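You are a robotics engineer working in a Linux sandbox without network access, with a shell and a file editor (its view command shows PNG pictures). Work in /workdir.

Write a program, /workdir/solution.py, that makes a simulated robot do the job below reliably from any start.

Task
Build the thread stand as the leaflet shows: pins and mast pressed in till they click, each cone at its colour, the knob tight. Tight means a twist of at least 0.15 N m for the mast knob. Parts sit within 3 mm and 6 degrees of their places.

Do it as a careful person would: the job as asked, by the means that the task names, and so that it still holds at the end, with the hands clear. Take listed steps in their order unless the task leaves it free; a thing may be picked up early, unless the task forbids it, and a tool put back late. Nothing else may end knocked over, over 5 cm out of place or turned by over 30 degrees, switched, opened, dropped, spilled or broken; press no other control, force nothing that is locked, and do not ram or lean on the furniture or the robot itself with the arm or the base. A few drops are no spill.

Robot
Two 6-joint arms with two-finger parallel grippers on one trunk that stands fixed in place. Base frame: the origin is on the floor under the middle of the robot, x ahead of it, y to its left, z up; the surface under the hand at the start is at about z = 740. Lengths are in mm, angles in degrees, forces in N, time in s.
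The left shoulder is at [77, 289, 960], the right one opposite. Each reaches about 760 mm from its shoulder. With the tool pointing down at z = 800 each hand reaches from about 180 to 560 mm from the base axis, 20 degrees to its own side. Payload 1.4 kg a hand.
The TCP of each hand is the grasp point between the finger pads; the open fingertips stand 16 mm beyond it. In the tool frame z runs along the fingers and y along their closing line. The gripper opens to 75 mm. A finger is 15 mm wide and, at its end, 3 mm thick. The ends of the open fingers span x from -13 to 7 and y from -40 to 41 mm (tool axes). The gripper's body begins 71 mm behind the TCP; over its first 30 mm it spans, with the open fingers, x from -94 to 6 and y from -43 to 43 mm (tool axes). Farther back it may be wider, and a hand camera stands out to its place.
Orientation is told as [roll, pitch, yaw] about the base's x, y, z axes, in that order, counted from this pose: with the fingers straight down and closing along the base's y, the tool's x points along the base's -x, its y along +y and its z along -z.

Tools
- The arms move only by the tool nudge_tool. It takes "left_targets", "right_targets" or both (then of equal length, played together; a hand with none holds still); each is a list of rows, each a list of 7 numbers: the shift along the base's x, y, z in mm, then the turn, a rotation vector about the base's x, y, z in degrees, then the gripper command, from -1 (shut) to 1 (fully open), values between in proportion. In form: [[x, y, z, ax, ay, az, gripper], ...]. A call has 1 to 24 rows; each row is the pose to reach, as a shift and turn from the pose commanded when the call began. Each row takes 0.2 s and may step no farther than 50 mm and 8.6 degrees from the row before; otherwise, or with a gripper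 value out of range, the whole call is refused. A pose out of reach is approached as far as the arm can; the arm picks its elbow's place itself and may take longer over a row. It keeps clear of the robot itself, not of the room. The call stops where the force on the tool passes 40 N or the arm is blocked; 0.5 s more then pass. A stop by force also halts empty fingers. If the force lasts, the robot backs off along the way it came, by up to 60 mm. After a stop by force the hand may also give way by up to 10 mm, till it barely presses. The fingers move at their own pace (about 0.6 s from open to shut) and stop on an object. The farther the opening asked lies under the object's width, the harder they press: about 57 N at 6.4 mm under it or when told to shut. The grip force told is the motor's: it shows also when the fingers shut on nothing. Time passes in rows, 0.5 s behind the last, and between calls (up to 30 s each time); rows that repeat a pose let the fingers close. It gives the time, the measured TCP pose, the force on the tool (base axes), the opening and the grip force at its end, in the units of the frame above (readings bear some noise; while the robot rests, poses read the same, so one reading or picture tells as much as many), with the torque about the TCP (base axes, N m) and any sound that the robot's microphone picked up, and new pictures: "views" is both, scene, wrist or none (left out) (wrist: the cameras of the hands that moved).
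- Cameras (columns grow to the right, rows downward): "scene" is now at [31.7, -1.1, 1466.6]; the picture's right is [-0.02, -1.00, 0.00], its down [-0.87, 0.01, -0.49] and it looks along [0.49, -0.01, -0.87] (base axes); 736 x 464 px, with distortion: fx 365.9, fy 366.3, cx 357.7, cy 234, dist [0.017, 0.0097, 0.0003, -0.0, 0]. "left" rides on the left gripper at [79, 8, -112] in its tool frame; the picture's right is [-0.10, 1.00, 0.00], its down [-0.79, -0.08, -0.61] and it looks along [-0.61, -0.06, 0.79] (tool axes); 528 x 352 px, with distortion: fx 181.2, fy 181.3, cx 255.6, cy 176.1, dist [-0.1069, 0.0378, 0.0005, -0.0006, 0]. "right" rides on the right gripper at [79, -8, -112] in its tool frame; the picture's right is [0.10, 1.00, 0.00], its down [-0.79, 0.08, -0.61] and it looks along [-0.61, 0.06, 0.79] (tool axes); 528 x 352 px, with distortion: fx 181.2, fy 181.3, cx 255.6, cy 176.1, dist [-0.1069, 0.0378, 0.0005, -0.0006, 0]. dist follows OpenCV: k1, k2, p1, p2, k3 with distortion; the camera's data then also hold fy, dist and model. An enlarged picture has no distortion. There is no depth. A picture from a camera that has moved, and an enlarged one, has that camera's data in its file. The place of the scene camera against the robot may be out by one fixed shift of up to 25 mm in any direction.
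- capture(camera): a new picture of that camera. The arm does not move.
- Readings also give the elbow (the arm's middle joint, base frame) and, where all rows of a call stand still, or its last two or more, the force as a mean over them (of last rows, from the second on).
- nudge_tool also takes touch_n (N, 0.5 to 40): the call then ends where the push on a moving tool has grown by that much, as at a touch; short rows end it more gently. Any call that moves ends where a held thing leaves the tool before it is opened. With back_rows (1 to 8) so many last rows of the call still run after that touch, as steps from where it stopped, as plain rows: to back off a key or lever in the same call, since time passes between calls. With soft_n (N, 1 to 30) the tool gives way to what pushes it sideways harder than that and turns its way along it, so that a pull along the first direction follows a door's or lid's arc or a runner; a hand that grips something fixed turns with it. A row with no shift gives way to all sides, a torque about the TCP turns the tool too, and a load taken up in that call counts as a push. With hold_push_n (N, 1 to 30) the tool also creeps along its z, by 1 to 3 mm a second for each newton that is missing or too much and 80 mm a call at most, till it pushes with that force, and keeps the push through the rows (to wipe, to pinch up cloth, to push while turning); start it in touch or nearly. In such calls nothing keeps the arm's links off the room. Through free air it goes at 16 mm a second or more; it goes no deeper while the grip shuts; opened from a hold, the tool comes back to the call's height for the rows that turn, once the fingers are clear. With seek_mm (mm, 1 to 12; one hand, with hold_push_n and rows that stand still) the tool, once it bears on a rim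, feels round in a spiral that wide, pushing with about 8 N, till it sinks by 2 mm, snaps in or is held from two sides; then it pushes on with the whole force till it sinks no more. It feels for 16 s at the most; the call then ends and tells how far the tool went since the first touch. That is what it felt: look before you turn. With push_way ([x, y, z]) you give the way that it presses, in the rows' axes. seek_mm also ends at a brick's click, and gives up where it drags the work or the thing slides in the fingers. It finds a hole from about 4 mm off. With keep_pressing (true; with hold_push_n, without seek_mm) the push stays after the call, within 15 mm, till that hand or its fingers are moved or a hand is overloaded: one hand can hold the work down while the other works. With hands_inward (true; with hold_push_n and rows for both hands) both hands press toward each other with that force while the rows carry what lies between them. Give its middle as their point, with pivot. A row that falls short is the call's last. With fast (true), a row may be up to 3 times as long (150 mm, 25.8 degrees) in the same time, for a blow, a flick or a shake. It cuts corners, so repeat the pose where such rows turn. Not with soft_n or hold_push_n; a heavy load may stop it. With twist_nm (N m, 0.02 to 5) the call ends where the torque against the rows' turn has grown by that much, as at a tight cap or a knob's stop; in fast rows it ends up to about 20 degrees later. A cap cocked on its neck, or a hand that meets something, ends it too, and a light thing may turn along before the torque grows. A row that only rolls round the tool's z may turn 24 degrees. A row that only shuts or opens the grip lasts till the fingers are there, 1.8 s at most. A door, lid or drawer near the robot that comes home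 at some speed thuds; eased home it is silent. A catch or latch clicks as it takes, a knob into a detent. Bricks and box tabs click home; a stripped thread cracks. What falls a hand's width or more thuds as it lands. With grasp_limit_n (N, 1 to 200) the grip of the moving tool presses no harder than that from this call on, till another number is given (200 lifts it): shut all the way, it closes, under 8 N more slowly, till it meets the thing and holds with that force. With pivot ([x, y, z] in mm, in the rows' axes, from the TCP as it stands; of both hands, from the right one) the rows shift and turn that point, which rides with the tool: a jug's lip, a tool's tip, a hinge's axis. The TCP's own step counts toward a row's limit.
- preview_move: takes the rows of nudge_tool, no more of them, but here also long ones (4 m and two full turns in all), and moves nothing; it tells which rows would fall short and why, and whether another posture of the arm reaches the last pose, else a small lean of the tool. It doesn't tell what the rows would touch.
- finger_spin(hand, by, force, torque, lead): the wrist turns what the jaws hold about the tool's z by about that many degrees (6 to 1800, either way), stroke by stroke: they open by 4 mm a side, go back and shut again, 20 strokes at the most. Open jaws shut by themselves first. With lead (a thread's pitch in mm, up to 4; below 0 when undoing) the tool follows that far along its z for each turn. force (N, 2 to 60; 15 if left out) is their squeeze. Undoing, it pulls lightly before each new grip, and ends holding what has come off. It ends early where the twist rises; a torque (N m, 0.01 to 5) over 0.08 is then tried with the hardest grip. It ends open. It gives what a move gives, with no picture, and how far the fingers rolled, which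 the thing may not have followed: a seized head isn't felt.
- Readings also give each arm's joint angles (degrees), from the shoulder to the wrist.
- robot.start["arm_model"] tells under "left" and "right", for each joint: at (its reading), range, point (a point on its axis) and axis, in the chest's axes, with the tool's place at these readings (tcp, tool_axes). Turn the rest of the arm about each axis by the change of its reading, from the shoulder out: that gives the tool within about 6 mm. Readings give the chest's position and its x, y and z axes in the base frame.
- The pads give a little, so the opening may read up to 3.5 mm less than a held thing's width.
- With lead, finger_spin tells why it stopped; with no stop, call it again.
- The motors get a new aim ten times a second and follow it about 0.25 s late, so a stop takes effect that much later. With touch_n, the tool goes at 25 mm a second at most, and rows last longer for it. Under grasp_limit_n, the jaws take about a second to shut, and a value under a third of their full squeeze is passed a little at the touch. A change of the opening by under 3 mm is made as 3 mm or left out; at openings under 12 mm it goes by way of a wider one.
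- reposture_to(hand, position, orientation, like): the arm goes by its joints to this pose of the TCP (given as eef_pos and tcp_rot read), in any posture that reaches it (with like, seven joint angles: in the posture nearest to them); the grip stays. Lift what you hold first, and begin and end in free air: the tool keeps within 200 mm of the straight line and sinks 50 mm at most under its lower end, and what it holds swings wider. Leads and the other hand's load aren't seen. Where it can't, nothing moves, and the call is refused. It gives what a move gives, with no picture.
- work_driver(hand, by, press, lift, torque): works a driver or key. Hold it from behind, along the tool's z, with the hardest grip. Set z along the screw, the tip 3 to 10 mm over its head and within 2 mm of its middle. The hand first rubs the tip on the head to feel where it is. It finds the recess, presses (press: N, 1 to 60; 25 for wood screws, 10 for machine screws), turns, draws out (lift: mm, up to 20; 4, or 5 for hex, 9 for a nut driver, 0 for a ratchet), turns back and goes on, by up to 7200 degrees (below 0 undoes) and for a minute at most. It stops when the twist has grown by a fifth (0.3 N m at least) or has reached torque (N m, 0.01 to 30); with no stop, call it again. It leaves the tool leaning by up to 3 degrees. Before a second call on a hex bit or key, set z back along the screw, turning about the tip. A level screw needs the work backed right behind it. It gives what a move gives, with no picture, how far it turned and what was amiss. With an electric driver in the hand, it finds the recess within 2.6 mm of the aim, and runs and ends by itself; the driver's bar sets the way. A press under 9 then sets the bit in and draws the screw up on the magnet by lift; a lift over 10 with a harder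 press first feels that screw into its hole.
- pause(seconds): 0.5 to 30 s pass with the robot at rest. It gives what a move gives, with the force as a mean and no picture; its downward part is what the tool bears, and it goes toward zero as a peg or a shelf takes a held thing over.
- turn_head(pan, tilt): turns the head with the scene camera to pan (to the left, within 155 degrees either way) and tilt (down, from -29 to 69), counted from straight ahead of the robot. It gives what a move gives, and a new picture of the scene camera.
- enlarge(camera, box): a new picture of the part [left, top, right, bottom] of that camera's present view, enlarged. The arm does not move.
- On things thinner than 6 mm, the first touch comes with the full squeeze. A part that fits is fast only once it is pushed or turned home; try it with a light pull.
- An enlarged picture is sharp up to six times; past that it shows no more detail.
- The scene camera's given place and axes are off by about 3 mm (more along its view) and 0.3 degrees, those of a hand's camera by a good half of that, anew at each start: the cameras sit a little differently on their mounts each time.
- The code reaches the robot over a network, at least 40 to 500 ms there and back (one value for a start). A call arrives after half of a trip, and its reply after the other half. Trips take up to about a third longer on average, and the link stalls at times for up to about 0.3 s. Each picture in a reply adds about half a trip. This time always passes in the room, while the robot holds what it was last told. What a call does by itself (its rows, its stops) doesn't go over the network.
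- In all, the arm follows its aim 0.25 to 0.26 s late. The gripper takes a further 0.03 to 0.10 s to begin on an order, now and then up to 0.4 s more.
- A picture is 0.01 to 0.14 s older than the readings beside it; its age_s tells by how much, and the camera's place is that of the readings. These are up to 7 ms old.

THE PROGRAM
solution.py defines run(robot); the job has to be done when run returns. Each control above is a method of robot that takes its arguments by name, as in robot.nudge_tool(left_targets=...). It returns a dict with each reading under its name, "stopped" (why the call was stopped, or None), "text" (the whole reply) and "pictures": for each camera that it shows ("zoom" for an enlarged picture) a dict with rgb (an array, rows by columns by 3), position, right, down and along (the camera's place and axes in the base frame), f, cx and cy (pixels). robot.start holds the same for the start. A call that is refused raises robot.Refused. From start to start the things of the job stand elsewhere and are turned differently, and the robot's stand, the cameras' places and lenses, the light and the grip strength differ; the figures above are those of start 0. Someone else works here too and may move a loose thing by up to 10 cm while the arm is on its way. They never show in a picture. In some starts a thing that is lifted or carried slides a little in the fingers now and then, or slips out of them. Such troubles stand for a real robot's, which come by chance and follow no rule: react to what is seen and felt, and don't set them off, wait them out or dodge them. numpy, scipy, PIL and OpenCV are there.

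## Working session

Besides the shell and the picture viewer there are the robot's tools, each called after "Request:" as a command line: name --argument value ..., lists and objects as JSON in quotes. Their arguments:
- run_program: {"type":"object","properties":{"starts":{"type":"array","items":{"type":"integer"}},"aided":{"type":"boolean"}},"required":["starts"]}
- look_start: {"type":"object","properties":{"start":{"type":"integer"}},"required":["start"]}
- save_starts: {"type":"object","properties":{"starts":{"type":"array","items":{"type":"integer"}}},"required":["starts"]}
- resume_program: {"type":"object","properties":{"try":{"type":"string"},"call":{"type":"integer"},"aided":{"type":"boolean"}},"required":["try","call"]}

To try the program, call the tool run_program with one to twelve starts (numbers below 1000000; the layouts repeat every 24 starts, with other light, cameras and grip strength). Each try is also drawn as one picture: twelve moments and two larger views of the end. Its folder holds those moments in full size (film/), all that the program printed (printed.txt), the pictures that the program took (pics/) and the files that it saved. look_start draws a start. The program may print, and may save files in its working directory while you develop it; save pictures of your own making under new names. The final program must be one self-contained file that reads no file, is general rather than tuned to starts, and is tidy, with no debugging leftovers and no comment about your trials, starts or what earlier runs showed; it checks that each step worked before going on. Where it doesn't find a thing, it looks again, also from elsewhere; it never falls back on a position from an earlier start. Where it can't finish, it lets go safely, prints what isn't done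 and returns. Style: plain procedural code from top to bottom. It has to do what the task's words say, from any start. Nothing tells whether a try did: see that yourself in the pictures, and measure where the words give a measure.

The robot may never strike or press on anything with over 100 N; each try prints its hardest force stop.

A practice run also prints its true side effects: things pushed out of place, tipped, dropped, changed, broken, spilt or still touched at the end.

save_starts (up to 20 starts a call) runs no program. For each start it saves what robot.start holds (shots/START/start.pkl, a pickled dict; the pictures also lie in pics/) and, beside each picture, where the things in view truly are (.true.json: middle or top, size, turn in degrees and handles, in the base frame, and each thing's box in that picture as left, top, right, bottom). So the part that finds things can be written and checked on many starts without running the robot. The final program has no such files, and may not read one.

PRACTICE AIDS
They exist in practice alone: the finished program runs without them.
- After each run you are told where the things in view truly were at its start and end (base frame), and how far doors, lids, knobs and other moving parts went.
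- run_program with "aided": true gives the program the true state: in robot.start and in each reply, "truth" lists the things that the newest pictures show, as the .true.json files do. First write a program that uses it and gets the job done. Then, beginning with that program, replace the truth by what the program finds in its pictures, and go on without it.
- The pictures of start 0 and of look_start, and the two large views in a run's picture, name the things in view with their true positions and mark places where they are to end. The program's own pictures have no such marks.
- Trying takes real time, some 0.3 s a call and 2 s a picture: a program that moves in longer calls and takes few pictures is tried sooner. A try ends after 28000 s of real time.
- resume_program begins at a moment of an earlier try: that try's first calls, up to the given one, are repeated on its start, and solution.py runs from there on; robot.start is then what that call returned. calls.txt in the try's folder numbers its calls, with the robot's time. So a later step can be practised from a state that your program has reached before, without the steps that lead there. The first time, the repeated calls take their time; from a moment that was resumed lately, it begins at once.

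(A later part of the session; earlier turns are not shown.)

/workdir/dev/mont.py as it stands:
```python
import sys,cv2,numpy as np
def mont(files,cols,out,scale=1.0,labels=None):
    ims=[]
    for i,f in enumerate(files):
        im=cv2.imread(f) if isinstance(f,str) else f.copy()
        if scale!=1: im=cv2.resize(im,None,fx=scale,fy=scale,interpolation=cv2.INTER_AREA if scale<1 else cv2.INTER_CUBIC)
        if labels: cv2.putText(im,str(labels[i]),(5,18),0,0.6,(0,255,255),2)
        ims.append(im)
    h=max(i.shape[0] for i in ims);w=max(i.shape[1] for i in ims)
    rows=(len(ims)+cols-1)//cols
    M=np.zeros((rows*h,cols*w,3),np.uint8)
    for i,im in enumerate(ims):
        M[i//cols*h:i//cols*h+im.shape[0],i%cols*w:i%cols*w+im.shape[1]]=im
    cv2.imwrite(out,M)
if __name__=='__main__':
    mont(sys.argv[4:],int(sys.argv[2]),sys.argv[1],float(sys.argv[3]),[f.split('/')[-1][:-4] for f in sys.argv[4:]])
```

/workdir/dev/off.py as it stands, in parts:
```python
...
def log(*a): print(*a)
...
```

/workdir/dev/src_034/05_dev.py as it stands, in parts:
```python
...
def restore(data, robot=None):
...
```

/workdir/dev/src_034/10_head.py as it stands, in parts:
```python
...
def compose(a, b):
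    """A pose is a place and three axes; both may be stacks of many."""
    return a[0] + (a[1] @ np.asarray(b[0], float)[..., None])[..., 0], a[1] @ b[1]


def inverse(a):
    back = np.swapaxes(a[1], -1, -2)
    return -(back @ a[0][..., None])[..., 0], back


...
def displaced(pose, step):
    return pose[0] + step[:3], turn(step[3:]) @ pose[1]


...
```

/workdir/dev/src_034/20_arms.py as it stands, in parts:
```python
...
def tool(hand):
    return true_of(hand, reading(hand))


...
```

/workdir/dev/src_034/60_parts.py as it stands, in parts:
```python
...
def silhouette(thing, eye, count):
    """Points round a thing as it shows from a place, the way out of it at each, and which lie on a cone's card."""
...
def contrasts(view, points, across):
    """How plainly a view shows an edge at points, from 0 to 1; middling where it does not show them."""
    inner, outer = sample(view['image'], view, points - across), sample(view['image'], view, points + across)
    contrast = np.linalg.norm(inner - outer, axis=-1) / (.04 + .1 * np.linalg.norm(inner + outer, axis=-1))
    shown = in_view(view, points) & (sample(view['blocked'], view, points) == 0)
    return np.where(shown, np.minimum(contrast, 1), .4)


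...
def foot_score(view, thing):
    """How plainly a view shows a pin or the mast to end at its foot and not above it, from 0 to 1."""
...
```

```bash
cd /workdir/runs; for d in 030_start* 031_start* 033_start*; do [ -f $d/log.txt ] || continue; echo "== $d"; grep -E "held mast|PLAN mast|TROUBLE the mast" $d/log.txt | cut -c1-170 | sed 's/from.*grip/grip/; s/ J \[.*> / > /; s/ J \[.*//' ; done | head -130
```

```text
== 030_start102
[568 967s] ==== PLAN mast right 7.22 grip [ -3.1  -0.  110.9] tilt 23 margin 93 > t
[583 998s] held mast [ 1.2 -0.7  0.1  0.1  0.4 -0.6] 0.9 ev 0.92 w 13.3
== 030_start105
[573 818s] ==== PLAN mast right 7.24 grip [ -3.1   0.  110.9] tilt 23 margin 87 > t
[632 968s] held mast [-0.8  0.4  0.2 -0.1 -0.4 -0.2] 0.7 ev None w 9.0
[645 979s] held mast [-0.3  0.  -0.6  0.  -0.2 -0. ] 0.75 ev None w 9.0
== 030_start107
[607 886s] ==== PLAN mast right 7.23 grip [ -3.1   0.  110.9] tilt 23 margin 66 > t
[621 909s] held mast [ 0.7  1.1 -0.6 -0.5  0.2  0.2] 0.98 ev 0.9 w 13.2
== 030_start108
[561 955s] ==== PLAN mast right 7.25 grip [ -3.1  -0.  110.9] tilt 22 margin 59 > t
[575 984s] held mast [ 1.6 -0.4 -0.7  0.1  0.6 -0. ] 0.98 ev 0.93 w 13.1
[590 1001s] held mast [ 0.3 -0.5 -0.5  0.2 -0.1 -0.2] 0.97 ev 0.91 w 13.1
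== 030_start112
[573 919s] ==== PLAN mast right 7.27 grip [ -3.2   0.  110.5] tilt 30 margin 79 > t
[589 948s] held mast [-0.5  0.  -0.1 -0.3 -0.2 -0.3] 0.98 ev 0.9 w 13.3
== 030_start114
[536 829s] ==== PLAN mast right 7.87 grip [ -3.1  -0.  110.9] tilt 23 margin 52 > t
[550 854s] held mast [ 0.4  0.8 -0.8 -0.5  0.3  0.2] 0.95 ev 0.9 w 13.3
== 030_start119
[613 884s] ==== PLAN mast right 7.29 grip [ -3.2   0.  110.5] tilt 30 margin 62 > t
[629 909s] held mast [-0.8 -0.7  0.2  0.2 -0.5 -0.4] 0.9 ev 0.93 w 13.3
== 030_start96
[542 769s] ==== PLAN mast right 10.22 grip [ -3.2   0.  110.5] tilt 30 margin 31 > 
[555 789s] held mast [-0.1  0.2 -0.5 -0.2  0.  -0.1] 0.95 ev 0.9 w 13.2
[573 805s] held mast [ 0.2 -0.2 -0.9  0.1  0.5 -0.2] 0.97 ev 0.95 w 13.2
== 030_start98
[567 967s] ==== PLAN mast right 8.42 grip [ -3.2  -0.  138.1] tilt 38 margin 39 > t
[581 996s] held mast [-1.2  0.4  0.7 -0.2 -0.3 -0. ] 0.95 ev 0.9 w 13.3
== 030_start99
[549 782s] ==== PLAN mast right 7.25 grip [ -3.1   0.  110.9] tilt 23 margin 84 > t
[563 805s] held mast [ 0.5  0.2 -1.8 -0.1  0.5 -0.2] 0.97 ev 0.9 w 13.3
== 033_start124
[555 863s] ==== PLAN mast right 7.48 grip [ -3.2  -0.  110.5] tilt 30 margin 59 > t
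[568 885s] held mast [ 0.8 -0.   0.1 -0.2  0.1 -0.2] 0.94 ev 0.91 w 13.2
== 033_start125
[611 943s] ==== PLAN mast right 8.4 grip [ -3.2   0.  110.1] tilt 38 margin 22 > ti
[625 968s] held mast [ 0.8  0.   0.1 -0.2  0.3 -0.3] 0.96 ev 0.94 w 13.2
== 033_start127
[545 793s] ==== PLAN mast right 8.06 grip [ -3.2  -0.  109.6] tilt 45 margin 44 > t
[558 814s] held mast [-1.7 -0.1  0.4 -0.2 -0.8 -0.2] 0.84 ev 0.9 w 13.3
== 033_start128
[553 795s] ==== PLAN mast right 7.26 grip [ -3.2   0.  110.5] tilt 30 margin 79 > t
[566 817s] held mast [ 0.3 -0.7 -0.1  0.2  0.2 -0.4] 0.94 ev 0.9 w 13.1
== 033_start130
[540 831s] ==== PLAN mast left 14.43 grip [ -3.1   0.  137.2] tilt 53 margin 24 > t
[563 871s] held mast [-16.8  -0.7 -11.2   0.3  -0.2  -0.1] 0.79 ev 0.92 w 13.3
[567 873s] held mast [-14.5   0.   -9.9  -0.   -0.4  -0.1] 0.75 ev 0.92 w 13.3
[570 877s] held mast [ 6.8  0.7 -9.2 -0.2  5.6  0.3] 0.56 ev 0.88 w 13.3
[582 894s] held mast [0. 0. 0. 0. 0. 0.] 0.42 ev 0.61 w 13.3
[595 911s] held mast [-0.8 -0.2  1.6  0.1 -1.2 -0.1] 0.51 ev 0.63 w 13.3
[614 933s] held mast [-0.9 -2.5  1.3  0.7 -0.9 -0.9] 0.46 ev 0.16 w 13.3
[631 950s] held mast [-0.6  0.2  1.  -0.1 -0.7  0. ] 0.44 ev 0.11 w 13.3
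[646 966s] held mast [-0.6  0.3  1.  -0.1 -0.8  0.1] 0.46 ev 0.19 w 13.3
[662 983s] held mast [-0.9  0.1  1.4 -0.  -1.   0. ] 0.46 ev 0.15 w 13.3
[678 1000s] held mast [-0.8  0.1  1.2 -0.1 -0.9  0. ] 0.45 ev 0.17 w 13.3
[692 1018s] say TROUBLE the mast does not go into its place
[727 1113s] say TROUBLE the mast is not between the fingers
[768 1206s] held mast [-0.7  0.2 -1.   0.  -0.4 -0. ] 0.81 ev None w 9.3
== 033_start133
[580 866s] ==== PLAN mast right 14.9 grip [  0.   -3.2 110.1] tilt 37 margin 66 > t
[599 896s] held mast [ 0.4  0.6 -1.1 -0.5  0.2  0. ] 0.99 ev 0.99 w 9.2
[613 910s] held mast [ 7.  -0.3 -8.8  0.1  4.8 -0.2] 0.99 ev 0.98 w 9.2
[627 925s] held mast [  8.5  -0.3 -12.8   0.1   6.4  -0. ] 1.0 ev 0.98 w 9.2
[641 940s] held mast [ 7.4  0.2 -9.2 -0.   6.8  0.1] 0.79 ev 0.91 w 9.2
[653 951s] held mast [ 2.5 -0.1 -4.3  0.1  2.2 -0.1] 0.76 ev 0.97 w 9.2
[665 963s] held mast [ 2.   0.5 -2.7 -0.2  0.1  0.3] 0.82 ev 0.98 w 9.2
[677 973s] held mast [-2.3 -0.3 -3.5  0.1  0.2 -0.1] 0.86 ev 0.94 w 9.2
[689 984s] held mast [  8.8  -0.7 -14.8   0.1   9.4  -0.3] 0.81 ev 0.84 w 9.2
[706 1036s] say TROUBLE the mast lies badly in the fingers
[738 1100s] held mast [-0.6  0.2  2.4 -0.3 -1.6 -0.1] 0.74 ev 1.0 w 13.3
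== 033_start134
[643 1180s] ==== PLAN mast left 14.23 grip [ -3.1   0.  137.2] tilt 53 margin 24 > 
[666 1229s] held mast [-1.3  0.   1.   0.1 -0.8  0.2] 0.79 ev 0.93 w 13.2
== 033_start135
== 033_start137
[552 980s] ==== PLAN mast right 7.42 grip [ -3.1   0.  110.9] tilt 23 margin 52 > t
[566 1008s] held mast [ 0.6  0.6 -0.8 -0.4  0.3 -0.1] 0.97 ev 0.85 w 13.3
== 033_start139
[575 1010s] ==== PLAN mast right 7.27 grip [ -3.2   0.  110.5] tilt 30 margin 76 > 
[590 1041s] held mast [ 0.8 -0.4  0.1  0.1  0.3 -0.1] 0.97 ev 0.93 w 13.2
== 033_start140
[653 998s] ==== PLAN mast right 7.22 grip [ -3.1   0.  110.9] tilt 22 margin 80 > t
[667 1023s] held mast [-0.5 -0.8 -0.5  0.3 -0.1 -0.4] 0.92 ev 0.91 w 13.3
== 033_start146
[571 839s] ==== PLAN mast right 8.37 grip [ -3.2   0.  138.1] tilt 38 margin 38 > t
[584 862s] held mast [ 1.2 -0.2 -0.5 -0.1  0.6 -0.2] 0.98 ev 0.93 w 13.2
[599 876s] held mast [ 3.4 -0.2 -2.5  0.   1.9 -0.1] 1.0 ev 0.96 w 13.2
```

```bash
cd /workdir/dev; R=../runs/033_start130; sed -n '/^\[540 /,/^\[585 /p' $R/log.txt | grep -v "locate\|settle" | cut -c1-260 | head -50; python3 mont.py /tmp/a.png 3 1 $R/0563_held.jpg $R/0567_held.jpg $R/0570_held.jpg $(ls $R/056[37]_heldH.jpg $R/0570_heldH.jpg 2>/dev/null) 
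```

```text
[540 831s] say inspect mast 0.89 0.89 [ 0.1 -0.  -0.  -0.1 -0.1 -0.2] False
[540 831s] ==== PLAN mast left 14.43 from [-190. -311.  -18.] up to [  0.   0. -12.] last grip [ -3.1   0.  137.2] tilt 53 margin 24 J [ 76.  55.  52.  53. 140.  70.] > tilt 52 margin 142 J [ 31.  16. 119.  -6. 113.  22.] cpu 101
[540 831s] travel left 885 0 2.0 23
[544 843s] take mast [-1.2 -0.3  1.   0.1  1.1 -0.1] 0.91 ev 0.84 w 28.3
[557 863s] shut left at [ 304.9 -189.9  888.4] miss [ 1.   0.6 -0.8 -0.1 -0.3  0.3] F [0.5, -4.8, -0.1] T [0.01, 0.0, 0.02] w 13.3 g 50.6
[559 865s] travel left 1070 40 0.94 21
[563 871s] say head [ 0.1  0.1 -0. ] 0.97
[563 871s] held mast [-16.8  -0.7 -11.2   0.3  -0.2  -0.1] 0.79 ev 0.92 w 13.3
[563 871s] say groups [0.0, 0.79]
[563 871s] say replan [  0.1   0.2 -21.    0.2  -0.1   0.2] [1.5]
[563 871s] travel left 0 0 2.0 1
[567 873s] say head [ 0.   0.1 -0. ] 0.97
[567 873s] held mast [-14.5   0.   -9.9  -0.   -0.4  -0.1] 0.75 ev 0.92 w 13.3
[567 873s] say groups [np.float32(0.06), 0.75, np.float32(0.06)]
[567 873s] say replan [ -0.2  -0.1 -17.5   0.1   0.4  -0.1] [2.]
[567 873s] travel left 0 0 2.0 1
[570 877s] held mast [ 6.8  0.7 -9.2 -0.2  5.6  0.3] 0.56 ev 0.88 w 13.3
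[570 877s] say groups [np.float32(0.56), np.float32(0.56), np.float32(0.56)]
[570 877s] say offer 0 0
[572 880s] say WOUND UP [ 0.3  0.3  0.2  4.6 -0.6  0.3] [-20.    5.6 -20.2]
[574 883s] say dipped [-44.6   0.6 -24. ] [1.1, 1.2, 12.0]
[578 890s] say dip [-33.5  -0.4 -31.7] read [-33.4  -0.4 -31.7] tilt 17.72 [3.9, 4.4, 14.3]
[579 892s] travel left 885 0 1.14 5
[582 894s] held mast [0. 0. 0. 0. 0. 0.] 0.42 ev 0.61 w 13.3
[582 894s] say groups [0.42, 0.42, np.float32(0.12)]
[582 894s] say offer 0 0
[584 897s] say WOUND UP [0.  0.  0.8 3.2 0.  0. ] [-16.7  10.  -16.2]
```

View /tmp/a.png

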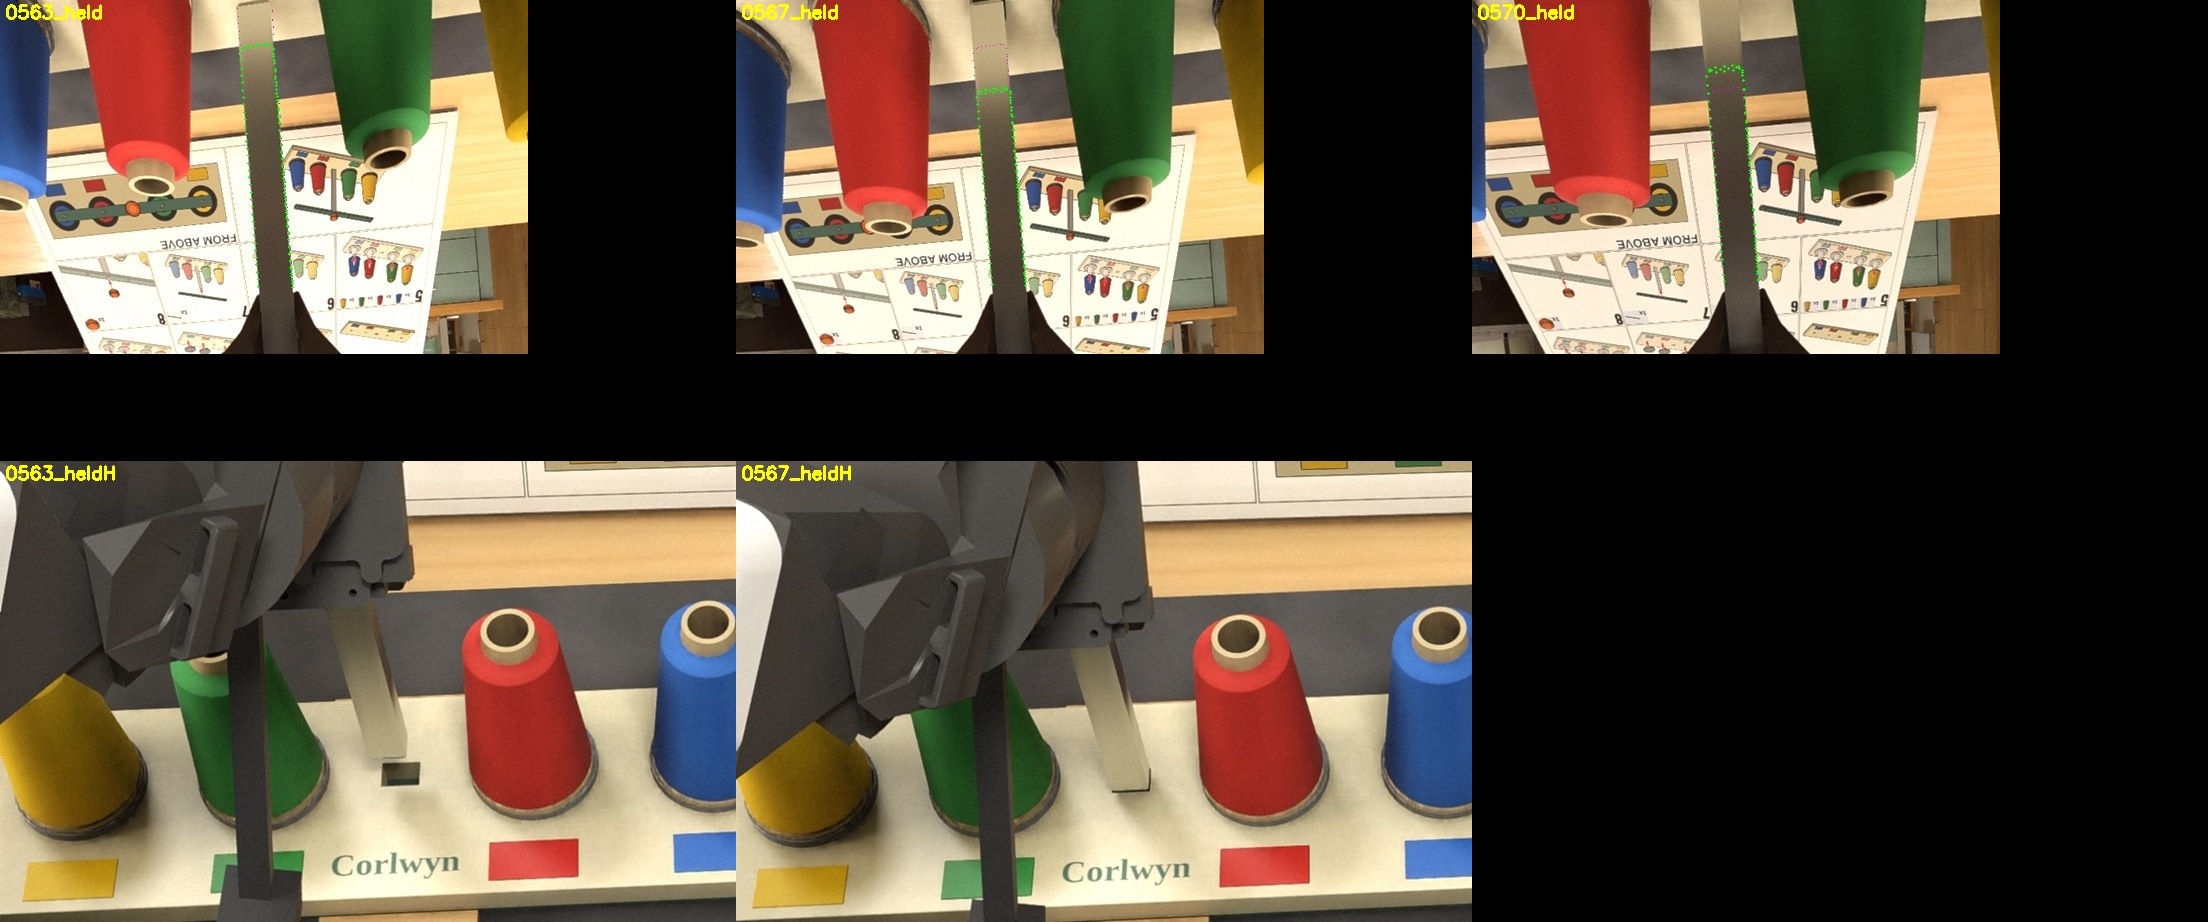

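```bash
cd /workdir/runs; sed -n '/^\[580 /,/^\[745 /p' 033_start133/log.txt | grep -E "dip|offer|held|head|lower|PLAN|TROUBLE" | cut -c1-175 | head -48
```

```text
[580 866s] ==== PLAN mast right 14.9 from [-190. -311.  -18.] up to [  0.   0. -12.] last grip [  0.   -3.2 110.1] tilt 37 margin 66 J [ -4.  -3. 139.  53.  55. -92.] > tilt 3
[595 894s] say TROUBLE the right hand does not get to its place
[599 896s] say head [ 0.3  0.3 -0. ] 1.0
[599 896s] held mast [ 0.4  0.6 -1.1 -0.5  0.2  0. ] 0.99 ev 0.99 w 9.2
[599 896s] say offer 0 0
[605 905s] say dipped [-1.2 -6.2 -0.6] [1.5, -4.4, 21.1]
[608 907s] say dip [ -4.8 -10.   -2.2] read [-1.4 -8.5 -0.1] tilt 5.37 [0.1, -4.8, 22.7]
[608 907s] say foot is lower -2.25
[613 910s] say head [ 0.3  0.2 -0. ] 0.94
[613 910s] held mast [ 7.  -0.3 -8.8  0.1  4.8 -0.2] 0.99 ev 0.98 w 9.2
[613 910s] say offer 0 0
[619 920s] say dipped [-1.2 -9.8 -1.7] [1.3, -4.4, 18.8]
[622 922s] say dip [ -4.2 -12.9  -2.3] read [ -2.7 -11.7  -1.6] tilt 6.61 [0.5, -2.7, 17.2]
[622 922s] say foot is lower -2.27
[627 925s] say head [ 0.3  0.2 -0. ] 0.95
[627 925s] held mast [  8.5  -0.3 -12.8   0.1   6.4  -0. ] 1.0 ev 0.98 w 9.2
[627 925s] say offer 1.5 0
[633 934s] say dipped [ -0.8 -13.5  -1.4] [1.5, -4.6, 17.2]
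[636 937s] say dip [ -3.7 -15.7  -2.4] read [ -0.7 -15.   -1.8] tilt 8.88 [1.4, -4.6, 17.4]
[636 937s] say foot is lower -2.37
[641 940s] say head [0.3 0.1 0. ] 0.95
[641 940s] held mast [ 7.4  0.2 -9.2 -0.   6.8  0.1] 0.79 ev 0.91 w 9.2
[641 940s] say offer -1.5 0
[645 946s] say dipped [ 13.5 -16.4  -0. ] [3.0, -3.0, 11.7]
[648 948s] say dip [ 11.3 -17.1  -0.1] read [ 12.3 -17.3  -0.4] tilt 9.07 [-0.6, -0.4, 5.4]
[653 951s] say head [0.3 0.2 0. ] 1.0
[653 951s] held mast [ 2.5 -0.1 -4.3  0.1  2.2 -0.1] 0.76 ev 0.97 w 9.2
[653 951s] say offer 0 1.3
[657 956s] say dipped [ 27.3 -13.3   8.2] [-0.8, 1.3, 0.9]
[660 960s] say dip [23.1 -6.1  1.5] read [21.3 -4.3  2. ] tilt 14.93 [-4.1, 1.4, 1.0]
[665 963s] say head [0.3 0.1 0. ] 0.95
[665 963s] held mast [ 2.   0.5 -2.7 -0.2  0.1  0.3] 0.82 ev 0.98 w 9.2
[665 963s] say offer 0 -1.3
[669 968s] say dipped [ 20.3 -23.4   0. ] [1.4, -1.0, 9.8]
[672 970s] say dip [ 18.3 -24.2  -0.4] read [ 18.3 -23.9  -0.5] tilt 14.8 [-1.8, 1.5, 0.4]
[677 973s] say head [0.3 0.1 0. ] 1.0
[677 973s] held mast [-2.3 -0.3 -3.5  0.1  0.2 -0.1] 0.86 ev 0.94 w 9.2
[677 973s] say offer 2.8 0
[681 979s] say dipped [ 16.3 -27.6  -2.5] [3.8, -4.3, 15.2]
[684 980s] say dip [ 11.8 -28.5  -3.4] read [ 12.6 -28.1  -3.2] tilt 13.15 [-0.9, 2.4, 1.2]
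[689 984s] say head [0.3 0.1 0. ] 1.0
[689 984s] held mast [  8.8  -0.7 -14.8   0.1   9.4  -0.3] 0.81 ev 0.84 w 9.2
[697 1001s] ==== PLAN mirror right 30.29 from [-167. -173.  -11.] LYING to [-112. -148.  -11.] VIA grip [  0.   11.7 104.9] tilt 30 margin 138 J [ 39.  32. 120.   4.  90.   1.
[706 1036s] say TROUBLE the mast lies badly in the fingers
[710 1041s] say head [ 0.2  0.2 -0. ] 1.0
[710 1041s] held mirror [-7.   0.8 -8.7 -0.3  5.8  0.4] 0.56 ev 0.82 w 13.3
[710 1041s] say offer 0 0
[718 1053s] lowered right at [ 351.1 -131.5  768.6] miss [-1.4  0.2  2.  -0.5 -0.8  0.2] F [-0.3, -0.3, 2.7] T [0.03, 0.01, 0.0] w 13.3 g 60.1
```

```bash
cd /workdir/runs; python3 - <<'E'
import re,glob,numpy as np
for d in sorted(glob.glob('02[3-6]_start*')+glob.glob('03[0-3]_start*')):
    try: L=open(d+'/log.txt').read().split('\n')
    except: continue
    first=False
    for l in L:
        if '==== PLAN' in l: first=True; tl=re.findall(r'tilt (\d+)',l)
        if ' offer ' in l: first=False
        m=re.match(r'\[(\d+) \d+s\] held (\w+) \[(.*?)\] ([\d.]+)',l)
        if m and first and m[2] in('pin','mast','bar','knob'):
            v=np.array(m[3].split(),float)
            if np.linalg.norm(v[:3])>(4 if m[2]!='knob' else 3): print(d,m[1],m[2],v,m[4],tl)
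E
```

```text
023_start45 917 mast [-1.7  3.1  5.3 -0.6 -2.1  0.2] 0.67 ['15', '75']
024_start47 737 knob [ 4.6  2.3  0.7 -1.   0.7  0.8] 0.77 ['37', '38']
030_start105 155 pin [ 6.2  0.2  8.8 -0.1  1.   0. ] 0.98 ['23', '23']
033_start130 563 mast [-16.8  -0.7 -11.2   0.3  -0.2  -0.1] 0.79 ['53', '52']
033_start130 567 mast [-14.5   0.   -9.9  -0.   -0.4  -0.1] 0.75 ['53', '52']
033_start130 570 mast [ 6.8  0.7 -9.2 -0.2  5.6  0.3] 0.56 ['53', '52']
```

```bash
cd /workdir/dev; cat ed.py; grep -h "Trying" ../runs/034_*/printed.txt | cut -c1-90 | sort | uniq -c
cat > fs1.py <<'E'
from off import *
import off,re
off.note=lambda *a:None
def runon(view,thing):
    rim,out,_=silhouette(thing,view['pose'][0],240); axis=thing['pose'][1][:,2]
    h=(rim-thing['pose'][0])@axis
    side=(h>5)&(h<16)
    c=contrasts(view,rim[side]-18*axis,out[side])
    s=out[side]@out[side][0]>0
    return np.median(c[s]),np.median(c[~s]),side.sum()
rows=[]
for d in sorted(glob.glob('../runs/03[03]_start*')):
    L=open(d+'/log.txt').read().split('\n')
    for l in L:
        m=re.match(r'\[(\d+) \d+s\] held (pin|mast) \[(.*?)\] ([\d.]+)',l)
        if not m: continue
        if m[2]=='pin' and int(m[1])%3: continue
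        v,t=restore(f'{d}/{int(m[1]):04d}_held.pkl')
        hand=v['camera']; fr=tool(hand); dv=np.array(m[3].split(),float)
        t['pose']=compose(fr,displaced(compose(inverse(fr),t['pose']),dv))
        try: r=runon(v,t)
        except Exception as e: r=str(e)
        print(d[-8:],m[1],m[2],dv[:3],m[4],'foot %.2f'%foot_score(v,t),np.round(r,2).tolist())
E
python3 fs1.py 2>&1 | awk '{print}' | cut -c1-120
```

```text
def sub(p,*pairs):
    s=open('/workdir/dev/src/'+p).read()
    for a,b in pairs:
        assert s.count(a)==1,(p,a,s.count(a)); s=s.replace(a,b)
    open('/workdir/dev/src/'+p,'w').write(s)
def cut(p,name,new):
    import re
    s=open('/workdir/dev/src/'+p).read(); m=re.search(r'^def '+name+r'\(.*?(?=\n\n\n|\Z)',s,re.S|re.M); assert m,name
    open('/workdir/dev/src/'+p,'w').write((s[:m.start()]+new.strip('\n')+s[m.end():]).rstrip('\n')+'\n')
      1 Trying again: the hand met something on its way down to the holder.
      1 Trying again: the holder is not where it was.
      2 Trying again: the holder lies badly in the fingers.
      1 Trying again: the knob is not between the fingers.
      1 Trying again: the left hand was stopped on its way: stopped in row 10 (left hand): the hel
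      1 Trying again: the mast does not go into its place.
      1 Trying again: the right hand was stopped on its way: stopped in row 5 (right hand): the he
      1 Trying again: the right hand was stopped on its way: stopped in row 7 (right hand): the he
      1 Trying again: the right hand was stopped on its way: stopped in row 8 (right hand): the he
      1 Trying again: the right hand was stopped on its way: stopped in row 9 (right hand): the he
start102 69 pin [ 0.1  0.  -0.2] 0.87 foot 1.00 [0.04, 0.03, 27.0]
start102 99 pin [ 0.6 -0.4  0. ] 0.96 foot 1.00 [0.04, 0.05, 28.0]
start102 171 pin [ 0.1 -0.  -0. ] 0.96 foot 1.00 [0.03, 0.04, 25.0]
start102 583 mast [ 1.2 -0.7  0.1] 0.9 foot 1.00 [1.0, 1.0, 8.0]
start105 57 pin [-1.7  0.1 -0.4] 0.85 foot 1.00 [0.08, 0.1, 29.0]
start105 123 pin [ 0.4  0.1 -0.9] 1.0 foot 1.00 [0.19, 0.2, 29.0]
start105 632 mast [-0.8  0.4  0.2] 0.7 foot 0.85 [0.4, 1.0, 5.0]
start105 645 mast [-0.3  0.  -0.6] 0.75 foot 0.85 [0.4, 1.0, 10.0]
start107 87 pin [ 0.6  0.1 -0.6] 0.96 foot 1.00 [0.02, 0.04, 27.0]
start107 150 pin [-0.4  0.1 -1.8] 0.96 foot 1.00 [0.05, 0.08, 27.0]
start107 621 mast [ 0.7  1.1 -0.6] 0.98 foot 1.00 [1.0, 1.0, 7.0]
start108 129 pin [ 0.1 -0.  -0.1] 0.91 foot 1.00 [0.04, 0.05, 29.0]
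start108 575 mast [ 1.6 -0.4 -0.7] 0.98 foot 1.00 [1.0, 0.06, 7.0]
start108 590 mast [ 0.3 -0.5 -0.5] 0.97 foot 1.00 [1.0, 1.0, 9.0]
start112 54 pin [-1.5 -0.1 -0.3] 0.78 foot 1.00 [0.04, 0.06, 29.0]
start112 589 mast [-0.5  0.  -0.1] 0.98 foot 1.00 [0.14, 1.0, 9.0]
start114 81 pin [-0.4 -0.1 -0.3] 1.0 foot 1.00 [0.02, 0.03, 27.0]
start114 111 pin [ 0.6 -0.  -0.5] 0.84 foot 1.00 [0.04, 0.06, 24.0]
start114 550 mast [ 0.4  0.8 -0.8] 0.95 foot 1.00 [1.0, 0.81, 7.0]
start119 117 pin [-1.4  0.3 -0.5] 0.85 foot 1.00 [0.05, 0.04, 29.0]
start119 629 mast [-0.8 -0.7  0.2] 0.9 foot 1.00 [1.0, 1.0, 8.0]
_start96 555 mast [-0.1  0.2 -0.5] 0.95 foot 1.00 [1.0, 1.0, 9.0]
_start96 573 mast [ 0.2 -0.2 -0.9] 0.97 foot 1.00 [0.15, 1.0, 10.0]
_start98 54 pin [ 0.4  0.2 -1.1] 0.96 foot 1.00 [0.03, 0.06, 29.0]
_start98 87 pin [ 0.3 -0.2 -1.9] 0.91 foot 1.00 [0.11, 0.03, 26.0]
_start98 99 pin [ 0.2  0.  -0.2] 0.96 foot 1.00 [0.03, 0.05, 27.0]
_start98 159 pin [ 0.  -0.1  0.1] 0.92 foot 1.00 [0.03, 0.03, 30.0]
_start98 581 mast [-1.2  0.4  0.7] 0.95 foot 1.00 [1.0, 1.0, 10.0]
_start99 54 pin [-1.6  0.1  0.2] 0.77 foot 1.00 [0.03, 0.06, 26.0]
_start99 162 pin [-1.   0.1 -0.8] 0.85 foot 1.00 [0.02, 0.04, 26.0]
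_start99 563 mast [ 0.5  0.2 -1.8] 0.97 foot 1.00 [0.1, 1.0, 9.0]
start124 54 pin [-0.2 -0.2 -0.2] 0.94 foot 1.00 [0.07, 0.07, 28.0]
start124 141 pin [ 0.4 -0.1  0.2] 0.91 foot 1.00 [0.08, 0.07, 25.0]
start124 568 mast [ 0.8 -0.   0.1] 0.94 foot 1.00 [1.0, 1.0, 8.0]
start125 120 pin [-0.6  0.  -0.5] 0.85 foot 1.00 [0.05, 0.03, 28.0]
start125 625 mast [0.8 0.  0.1] 0.96 foot 1.00 [1.0, 1.0, 11.0]
start127 114 pin [ 0.5 -0.4 -0.1] 1.0 foot 1.00 [0.02, 0.01, 27.0]
start127 558 mast [-1.7 -0.1  0.4] 0.84 foot 1.00 [1.0, 0.43, 10.0]
start128 54 pin [-1.2 -0.1 -0.7] 0.87 foot 1.00 [0.03, 0.04, 27.0]
start128 84 pin [-1.1 -0.1 -1. ] 1.0 foot 1.00 [0.03, 0.09, 27.0]
start128 566 mast [ 0.3 -0.7 -0.1] 0.94 foot 1.00 [1.0, 1.0, 8.0]
start130 57 pin [-1.8 -0.2 -0.1] 0.83 foot 1.00 [0.03, 0.02, 26.0]
start130 87 pin [ 0.8  0.  -0. ] 0.96 foot 1.00 [0.06, 0.76, 29.0]
start130 117 pin [ 0.9 -0.1  0. ] 0.86 foot 1.00 [0.05, 0.08, 27.0]
start130 563 mast [-16.8  -0.7 -11.2] 0.79 foot 0.63 [0.82, 1.0, 13.0]
start130 567 mast [-14.5   0.   -9.9] 0.75 foot 0.58 [1.0, 1.0, 13.0]
start130 570 mast [ 6.8  0.7 -9.2] 0.56 foot 0.65 [0.71, 1.0, 14.0]
start130 582 mast [0. 0. 0.] 0.42 foot 0.26 [0.26, 0.06, 14.0]
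start130 595 mast [-0.8 -0.2  1.6] 0.51 foot 0.08 [0.67, 0.03, 13.0]
start130 614 mast [-0.9 -2.5  1.3] 0.46 foot 0.02 [1.0, 0.01, 14.0]
start130 631 mast [-0.6  0.2  1. ] 0.44 foot 0.05 [1.0, 0.02, 14.0]
start130 646 mast [-0.6  0.3  1. ] 0.46 foot 0.02 [1.0, 0.0, 13.0]
start130 662 mast [-0.9  0.1  1.4] 0.46 foot 0.03 [1.0, 0.02, 14.0]
start130 678 mast [-0.8  0.1  1.2] 0.45 foot 0.02 [1.0, 0.01, 13.0]
start130 768 mast [-0.7  0.2 -1. ] 0.81 foot 0.85 [0.13, 0.4, 6.0]
start133 69 pin [ 0. -0. -0.] 0.92 foot 1.00 [0.02, 0.02, 29.0]
start133 177 pin [ 0.  -0.1  0.2] 0.93 foot 1.00 [0.09, 0.06, 24.0]
start133 599 mast [ 0.4  0.6 -1.1] 0.99 foot 1.00 [1.0, 0.29, 12.0]
start133 613 mast [ 7.  -0.3 -8.8] 0.99 foot 1.00 [1.0, 0.16, 11.0]
start133 627 mast [  8.5  -0.3 -12.8] 1.0 foot 1.00 [1.0, 0.3, 10.0]
start133 641 mast [ 7.4  0.2 -9.2] 0.79 foot 1.00 [1.0, 1.0, 13.0]
start133 653 mast [ 2.5 -0.1 -4.3] 0.76 foot 1.00 [0.06, 0.59, 13.0]
start133 665 mast [ 2.   0.5 -2.7] 0.82 foot 1.00 [0.04, 0.2, 14.0]
start133 677 mast [-2.3 -0.3 -3.5] 0.86 foot 1.00 [0.06, 0.6, 14.0]
start133 689 mast [  8.8  -0.7 -14.8] 0.81 foot 1.00 [0.7, 0.11, 15.0]
start133 738 mast [-0.6  0.2  2.4] 0.74 foot 1.00 [0.06, 0.07, 17.0]
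start134 57 pin [-1.1 -0.  -1.6] 0.94 foot 1.00 [0.04, 0.04, 27.0]
start134 135 pin [0.8 0.  0.3] 0.96 foot 1.00 [0.64, 0.54, 24.0]
start134 174 pin [-1.  -0.  -0.3] 0.83 foot 1.00 [0.02, 0.06, 24.0]
start134 666 mast [-1.3  0.   1. ] 0.79 foot 0.90 [1.0, 0.4, 10.0]
start137 54 pin [-0.9 -0.2 -0.2] 0.79 foot 1.00 [0.05, 0.06, 29.0]
start137 114 pin [-1.2 -0.2 -0.4] 0.81 foot 1.00 [0.04, 0.04, 27.0]
start137 566 mast [ 0.6  0.6 -0.8] 0.97 foot 1.00 [1.0, 1.0, 7.0]
start139 590 mast [ 0.8 -0.4  0.1] 0.97 foot 1.00 [0.62, 1.0, 10.0]
start140 54 pin [-0.9 -0.1 -0.1] 0.78 foot 1.00 [0.02, 0.03, 26.0]
start140 90 pin [-1.1 -0.1 -0.3] 0.83 foot 1.00 [0.03, 0.05, 29.0]
start140 126 pin [-0.3 -0.   0.2] 1.0 foot 1.00 [0.02, 0.02, 26.0]
start140 667 mast [-0.5 -0.8 -0.5] 0.92 foot 1.00 [1.0, 1.0, 8.0]
start146 141 pin [-0.  -0.1 -0. ] 0.98 foot 1.00 [0.07, 0.03, 29.0]
start146 174 pin [-0.2  0.1 -1.3] 0.93 foot 1.00 [0.01, 0.02, 28.0]
start146 584 mast [ 1.2 -0.2 -0.5] 0.98 foot 1.00 [0.28, 1.0, 10.0]
start146 599 mast [ 3.4 -0.2 -2.5] 1.0 foot 1.00 [0.95, 1.0, 9.0]
```

```bash
cd /workdir/dev; diff <(sed -n '/^def foot_score/,/^def resting_spread/p' src_033/60_parts.py) <(sed -n '/^def foot_score/,/^def resting_spread/p' src/60_parts.py); diff <(sed -n '/^def ways_to_slip/,/^def gauge/p' src_033/80_handling.py) <(sed -n '/^def ways_to_slip/,/^def gauge/p' src/80_handling.py); grep -l "_held" *.py | head; R=../runs/033_start130; python3 mont.py /tmp/a.png 3 1 $R/0582_held.jpg $R/0614_held.jpg $R/0646_held.jpg
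```

```text
b3.py
b4.py
b5.py
c3.py
e4.py
e7.py
f2.py
f4.py
final_031.py
final_034.py
```

View /tmp/a.png

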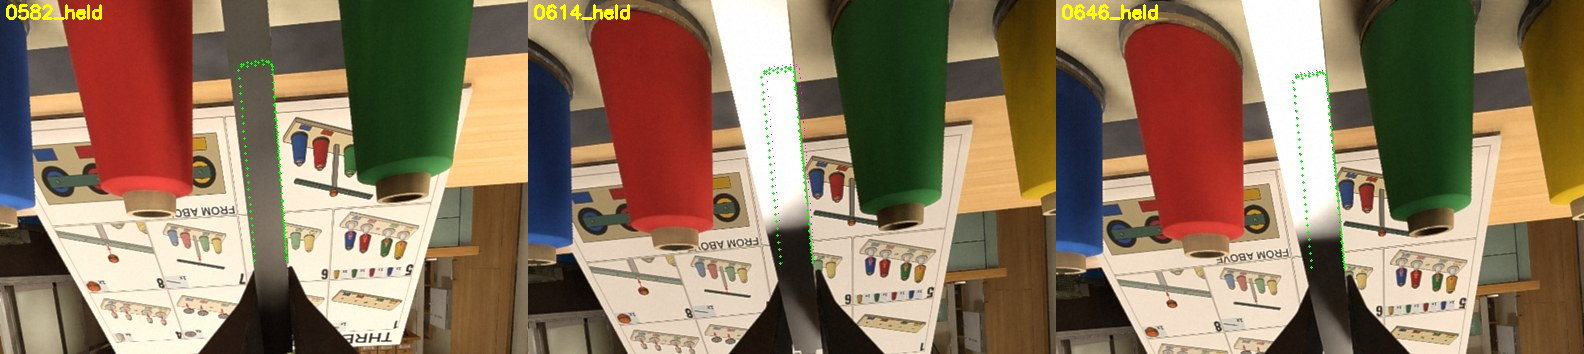

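```bash
cd /workdir/dev; grep -n "dict(thing" src/[1-9]*.py | cut -c1-170; ls -t *.py | head -30 | tr '\n' ' '; for f in $(grep -l "search(\|find(" $(ls -t *.py | grep -v "final_\|xstate\|^x0" | head -30)); do echo "--- $f"; head -c 900 $f; done | cut -c1-220
```

```text
src/60_parts.py:174:        now = thing if x is None else dict(thing, pose=outcome(x))
src/60_parts.py:224:        return foot_score(views[0], dict(thing, pose=pose)) if frame and thing['kind'] in STEEL else 1.
src/60_parts.py:228:        trial = dict(thing, pose=start)
src/60_parts.py:303:    tinted = tint_map(view, tint_of(dict(thing, pose=(0, turn(rests[0]))))) * free
src/60_parts.py:350:    return sorted(poses, key=lambda pose: -(evidence(view, dict(thing, pose=pose)) or 0))[:3]
src/60_parts.py:359:        trial = dict(thing, pose=resting_pose(kind, about_z(yaw) @ turn([0, tilt, 0]), np.zeros(3)))
src/70_plan.py:101:        own = gaps(points, radii, [dict(thing, pose=raised(pose, drop))], 4.)
src/80_handling.py:434:    spots = [place for place, _ in free_places(dict(thing, kind='disc'), False)]
src/80_handling.py:437:    hull = hull_of(dict(thing, pose=held_pose(hand, (np.zeros(3), axes))))
fs1.py final_034.py e42.py b5.py e41.py e40.py b4.py b3.py b2.py b1.py final_031.py g3.py drop1.py p1.py d5.py e1.py h2.py h1.py s1.py t1.py xd.py d4.py d3.py g1.py mock.py d2.py off.py r1.py xstate.py mkstate.py --- b2.py
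from off import *
import glob,sys
def note(what,*a):
    if what=='candidate': C.append((a[1][0][0],a[2],middle_of(dict(kind='holder',pose=a[1][0][1]))-S['base'][0],a[1][0][1][1][2,2],evidence(V,dict(a[0],pose=a[1][0][1]))))
import off; off.note=note
R='../runs/033_start135/'
for f in [R+'0291_inspect.pkl',R+'0405_survey.pkl']+sorted(glob.glob(R+'04[0-5]*_hunt.pkl')):
    V,_=restore(f); C=[]
    hs=[t for t in S['parts'] if t['kind']=='holder']; t=hs[2]
    s=find(V,t)
    print(f[-16:],round(s,2),' | '.join(f'{c[0]:.2f} sh{c[1]:.2f} ev{c[4] or 0:.2f} {c[2].round()} {c[3]:.0f}' for c in sorted(C,key=lambda c:-c[0])[:3]))
--- d5.py
from off import *
import off
def nt(what,*a):
    if what=='odd' and V: print('     odd',round(a[0],2),round(a[1],2),a[2].round(),a[3].round(2).tolist())
off.note=nt; ims=[]; V=0
for arg in sys.argv[1:]:
    f,name=arg.split(':'); v,_=restore('/workdir/runs/029_start'+f+'.pkl')
    if 'survey' in f: S['overview']=v
    ts=[t for t in S['parts'] if name in (t['kind'],t.get('colour')) and t['handled'] and not t['done'] and not t['home']]; t=ts[-1]
    t['pose']=None; t0=time.time(); s=find(v,t)
    print(arg,round(s,2),*([] if t['pose'] is None else [round(score_fit(v,t,np.ones(6)*.2,1)[1],2),(middle_of(t)-S['base'][0]).round(),t['pose'][1][:,2].round(2).tolist()]),'%.1fs'%(time.time()-t0))
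    if t['pose'] is not None:
        im=draw(v,drawn(t,v),box=np.vstack([hull_of(t)+d for d in (-15,15)])); k=260/max(im.shape[:2]); im=cv2.resize(im,None,fx=k,fy=k,interpolation=cv2.INTER_AREA); o=np.--- e1.py
from ed import *
sub('40_shapes.py',
("    'pedestal': (('round', 0, 7, 20, 20),),\n","    'pedestal': (('round', 0, 7, 20, 20),),\n    'trestle': (('square', 0, 7, 18, 6),),\n"))
sub('60_parts.py',
("'knob': (STANDING, (0, 90, 0), HEADSTAND), 'rack'","'knob': (STANDING, (0, 46.5, 0), (0, 90, 0), HEADSTAND), 'rack'"),
("    lift = PEDESTAL if kind in ('disc', 'bar') and not thing['handled'] else 0.\n",""),
("ground(grid, overhang) + lift * on_mat(grid)","ground(grid, overhang) + PEDESTAL * is_propped(thing, grid)"),
("def candidates(view,",'''def is_propped(thing, spots):
    """At which spots a thing rests on little blocks: the discs and the bar do so where they are at first."""
    if thing['kind'] not in ('disc', 'bar') or not thing['handled']:
        return on_mat(spots) * (thing['kind'] in ('disc', 'bar'))
    firsts = [part['first'][0] for part in S['parts'] if part['kind'] == thi--- h1.py
from off import *
import off
def nt(what,*a):
    if what=='candidate': print('   ',np.round([x[0] for x in a[1]],2).tolist(),round(a[2],2),(middle_of(dict(a[0],pose=a[1][0][1]))-S['base'][0]).round(),a[1][0][1][1][:,2])
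off.note=nt
f=sorted(glob.glob('/workdir/runs/029_start20/*_survey.pkl'))[0]
v,_=restore(f); S['overview']=v; t=[t for t in S['parts'] if t['kind']=='holder'][-1]; t['pose']=None
print(find(v,t))
t['pose']=resting_pose('holder',about_z(0)@turn((0,98.2,0)),np.r_[S['base'][0][:2]+S['base'][1][:2,:2]@[-118,-412],TABLE])
px=project(v,hull_of(t)); print(px.min(0),px.max(0),v['rgb'].shape); a=(px.min(0)-30).astype(int); b=(px.max(0)+30).astype(int)
ims=[v['rgb'][a[1]:b[1],a[0]:b[0],::-1], np.dstack([tint_map(v,'holder')[a[1]:b[1],a[0]:b[0]]*255]*3)]
cv2.imwrite('/tmp/a.png',cv2.resize(np.hstack(ims).astype(np.uint8),None,fx=5,fy=5))
c=px.mean(0).astype(int); np.set_printoption--- s1.py
import glob,re,os
for f in sorted(glob.glob('/workdir/runs/0*/log.txt')):
    L=open(f).read().split('\n'); plan=None
    for i,l in enumerate(L):
        if 'PLAN' in l: plan=l
        if 'SAYS' in l and 'left the tool' in l and plan:
            m=re.search(r'PLAN (\w+).*from (\[[^]]*\]) (\w+) to (\[[^]]*\])',plan)
            if not m: continue
            nx=next((x for x in L[i:] if re.search('found '+m[1]+r' (0\.[6-9]|1\.)',x) or ('PLAN '+m[1] in x)),'')
            t0=int(re.search(r' (\d+)s\]',plan)[1]); t1=int(re.search(r' (\d+)s\]',l)[1])
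            g=re.findall(r'\[[^]]*\]',nx)
            print(f.split('/')[3],m[1],re.sub(' +',' ',m[2]),m[3],'->',re.sub(' +',' ',' '.join(g[1:3]) if 'found' in nx else g[1] if g else ''),'|',re.search(r'row \d+',l)[0])
--- d3.py
from off import *
import off
def nt(what,*a):
    if what=='candidate' and a[1][0][0]>.45: print('   ',round(a[1][0][0],2),round(a[2],2),(middle_of(dict(a[0],pose=a[1][0][1]))-S['base'][0]).round(),a[1][0][1][1][:,2])
off.note=nt
kind=sys.argv[1]; ims=[]
for f in sys.argv[2:]:
    f='/workdir/runs/'+f+'_survey.pkl'
    v,_=restore(f); S['overview']=v
    ts=[t for t in S['parts'] if t['kind']==kind and t['handled'] and not t['done']]
    print(f,[(None if t['pose'] is None else ((middle_of(t)-S['base'][0]).round(),round(t['score'],2))) for t in ts])
    for t in ts: t['pose']=None
    for t in ts:
        t0=time.time(); print(round(find(v,t),2),None if t['pose'] is None else ((middle_of(t)-S['base'][0]).round(),t['pose'][1][:,2]),round(time.time()-t0))
    ims.append(cv2.resize(draw(v,*[drawn(t,v) for t in ts if t['pose'] is not None]),(736,461)))
ims+=[0*ims[0]]*(-len(ims)%2)
cv2.imwri--- d2.py
from off import *
import off
def nt(what,*a):
    if what=='candidate': print('   ',round(a[1][0][0],2),round(a[2],2),(middle_of(dict(a[0],pose=a[1][0][1]))-S['base'][0]).round(),a[1][0][1][1][:,2],'lean',[round(x[0],2) for x in a[1][1:]])
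off.note=nt
F='/workdir/runs/026_start57/'; first=sorted(glob.glob(F+'*_survey.pkl'))[0]; ims=[]
for f in sys.argv[1:]:
    f='/workdir/runs/'+f+'.pkl'
    v,_=with_news(f,first if '57' in f.split('/')[3] else None); t=part('mast'); t['pose']=None; t['handled']=True
    t0=time.time(); print(f); print(find(v,t),round(time.time()-t0))
    ims.append(cv2.resize(draw(v,*([drawn(t,v)] if t['pose'] is not None else [])),(736,461)))
ims+=[0*ims[0]]*(-len(ims)%2)
cv2.imwrite('/tmp/a.png',np.vstack([np.hstack(ims[k:k+2]) for k in range(0,len(ims),2)]))
--- d1.py
from off import *
import off
def nt(what,*a):
    if what=='candidate': print(round(a[1][0][0],2),round(a[2],2),(middle_of(dict(a[0],pose=a[1][0][1]))-S['base'][0]).round(),a[1][0][1][1][:,2])
off.note=nt
run='/workdir/runs/026_start57/'
fs=sorted(glob.glob(run+'*_survey.pkl')); k=fs.index(run+'0619_survey.pkl')
b,_=restore(fs[k-1]); v,_=restore(fs[k]); t=part('mast'); t['pose']=None
print(search(v,t,RESTS['mast'][1:],0))
t['pose']=resting_pose('mast',about_z(-7)@turn((0,90,0)),on_base(393-490,-315+140,-18)[0]); print(score_fit(v,t,resting_spread(t,3),5),middle_of(t)-S['base'][0])
ims=[]
pairs=[(b,v)]
for r,n in (('026_start49','0538'),('026_start49','0824'),('026_start57','0256')):
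    fs=sorted(glob.glob(f'/workdir/runs/{r}/*_survey.pkl')); k=[i for i,f in enumerate(fs) if os.path.basename(f)[:4]>n][0]
    pairs.append((restore(fs[k-1])[0],restore(fs[k])[0]))
for b,v in pairs:
    A,B=
```

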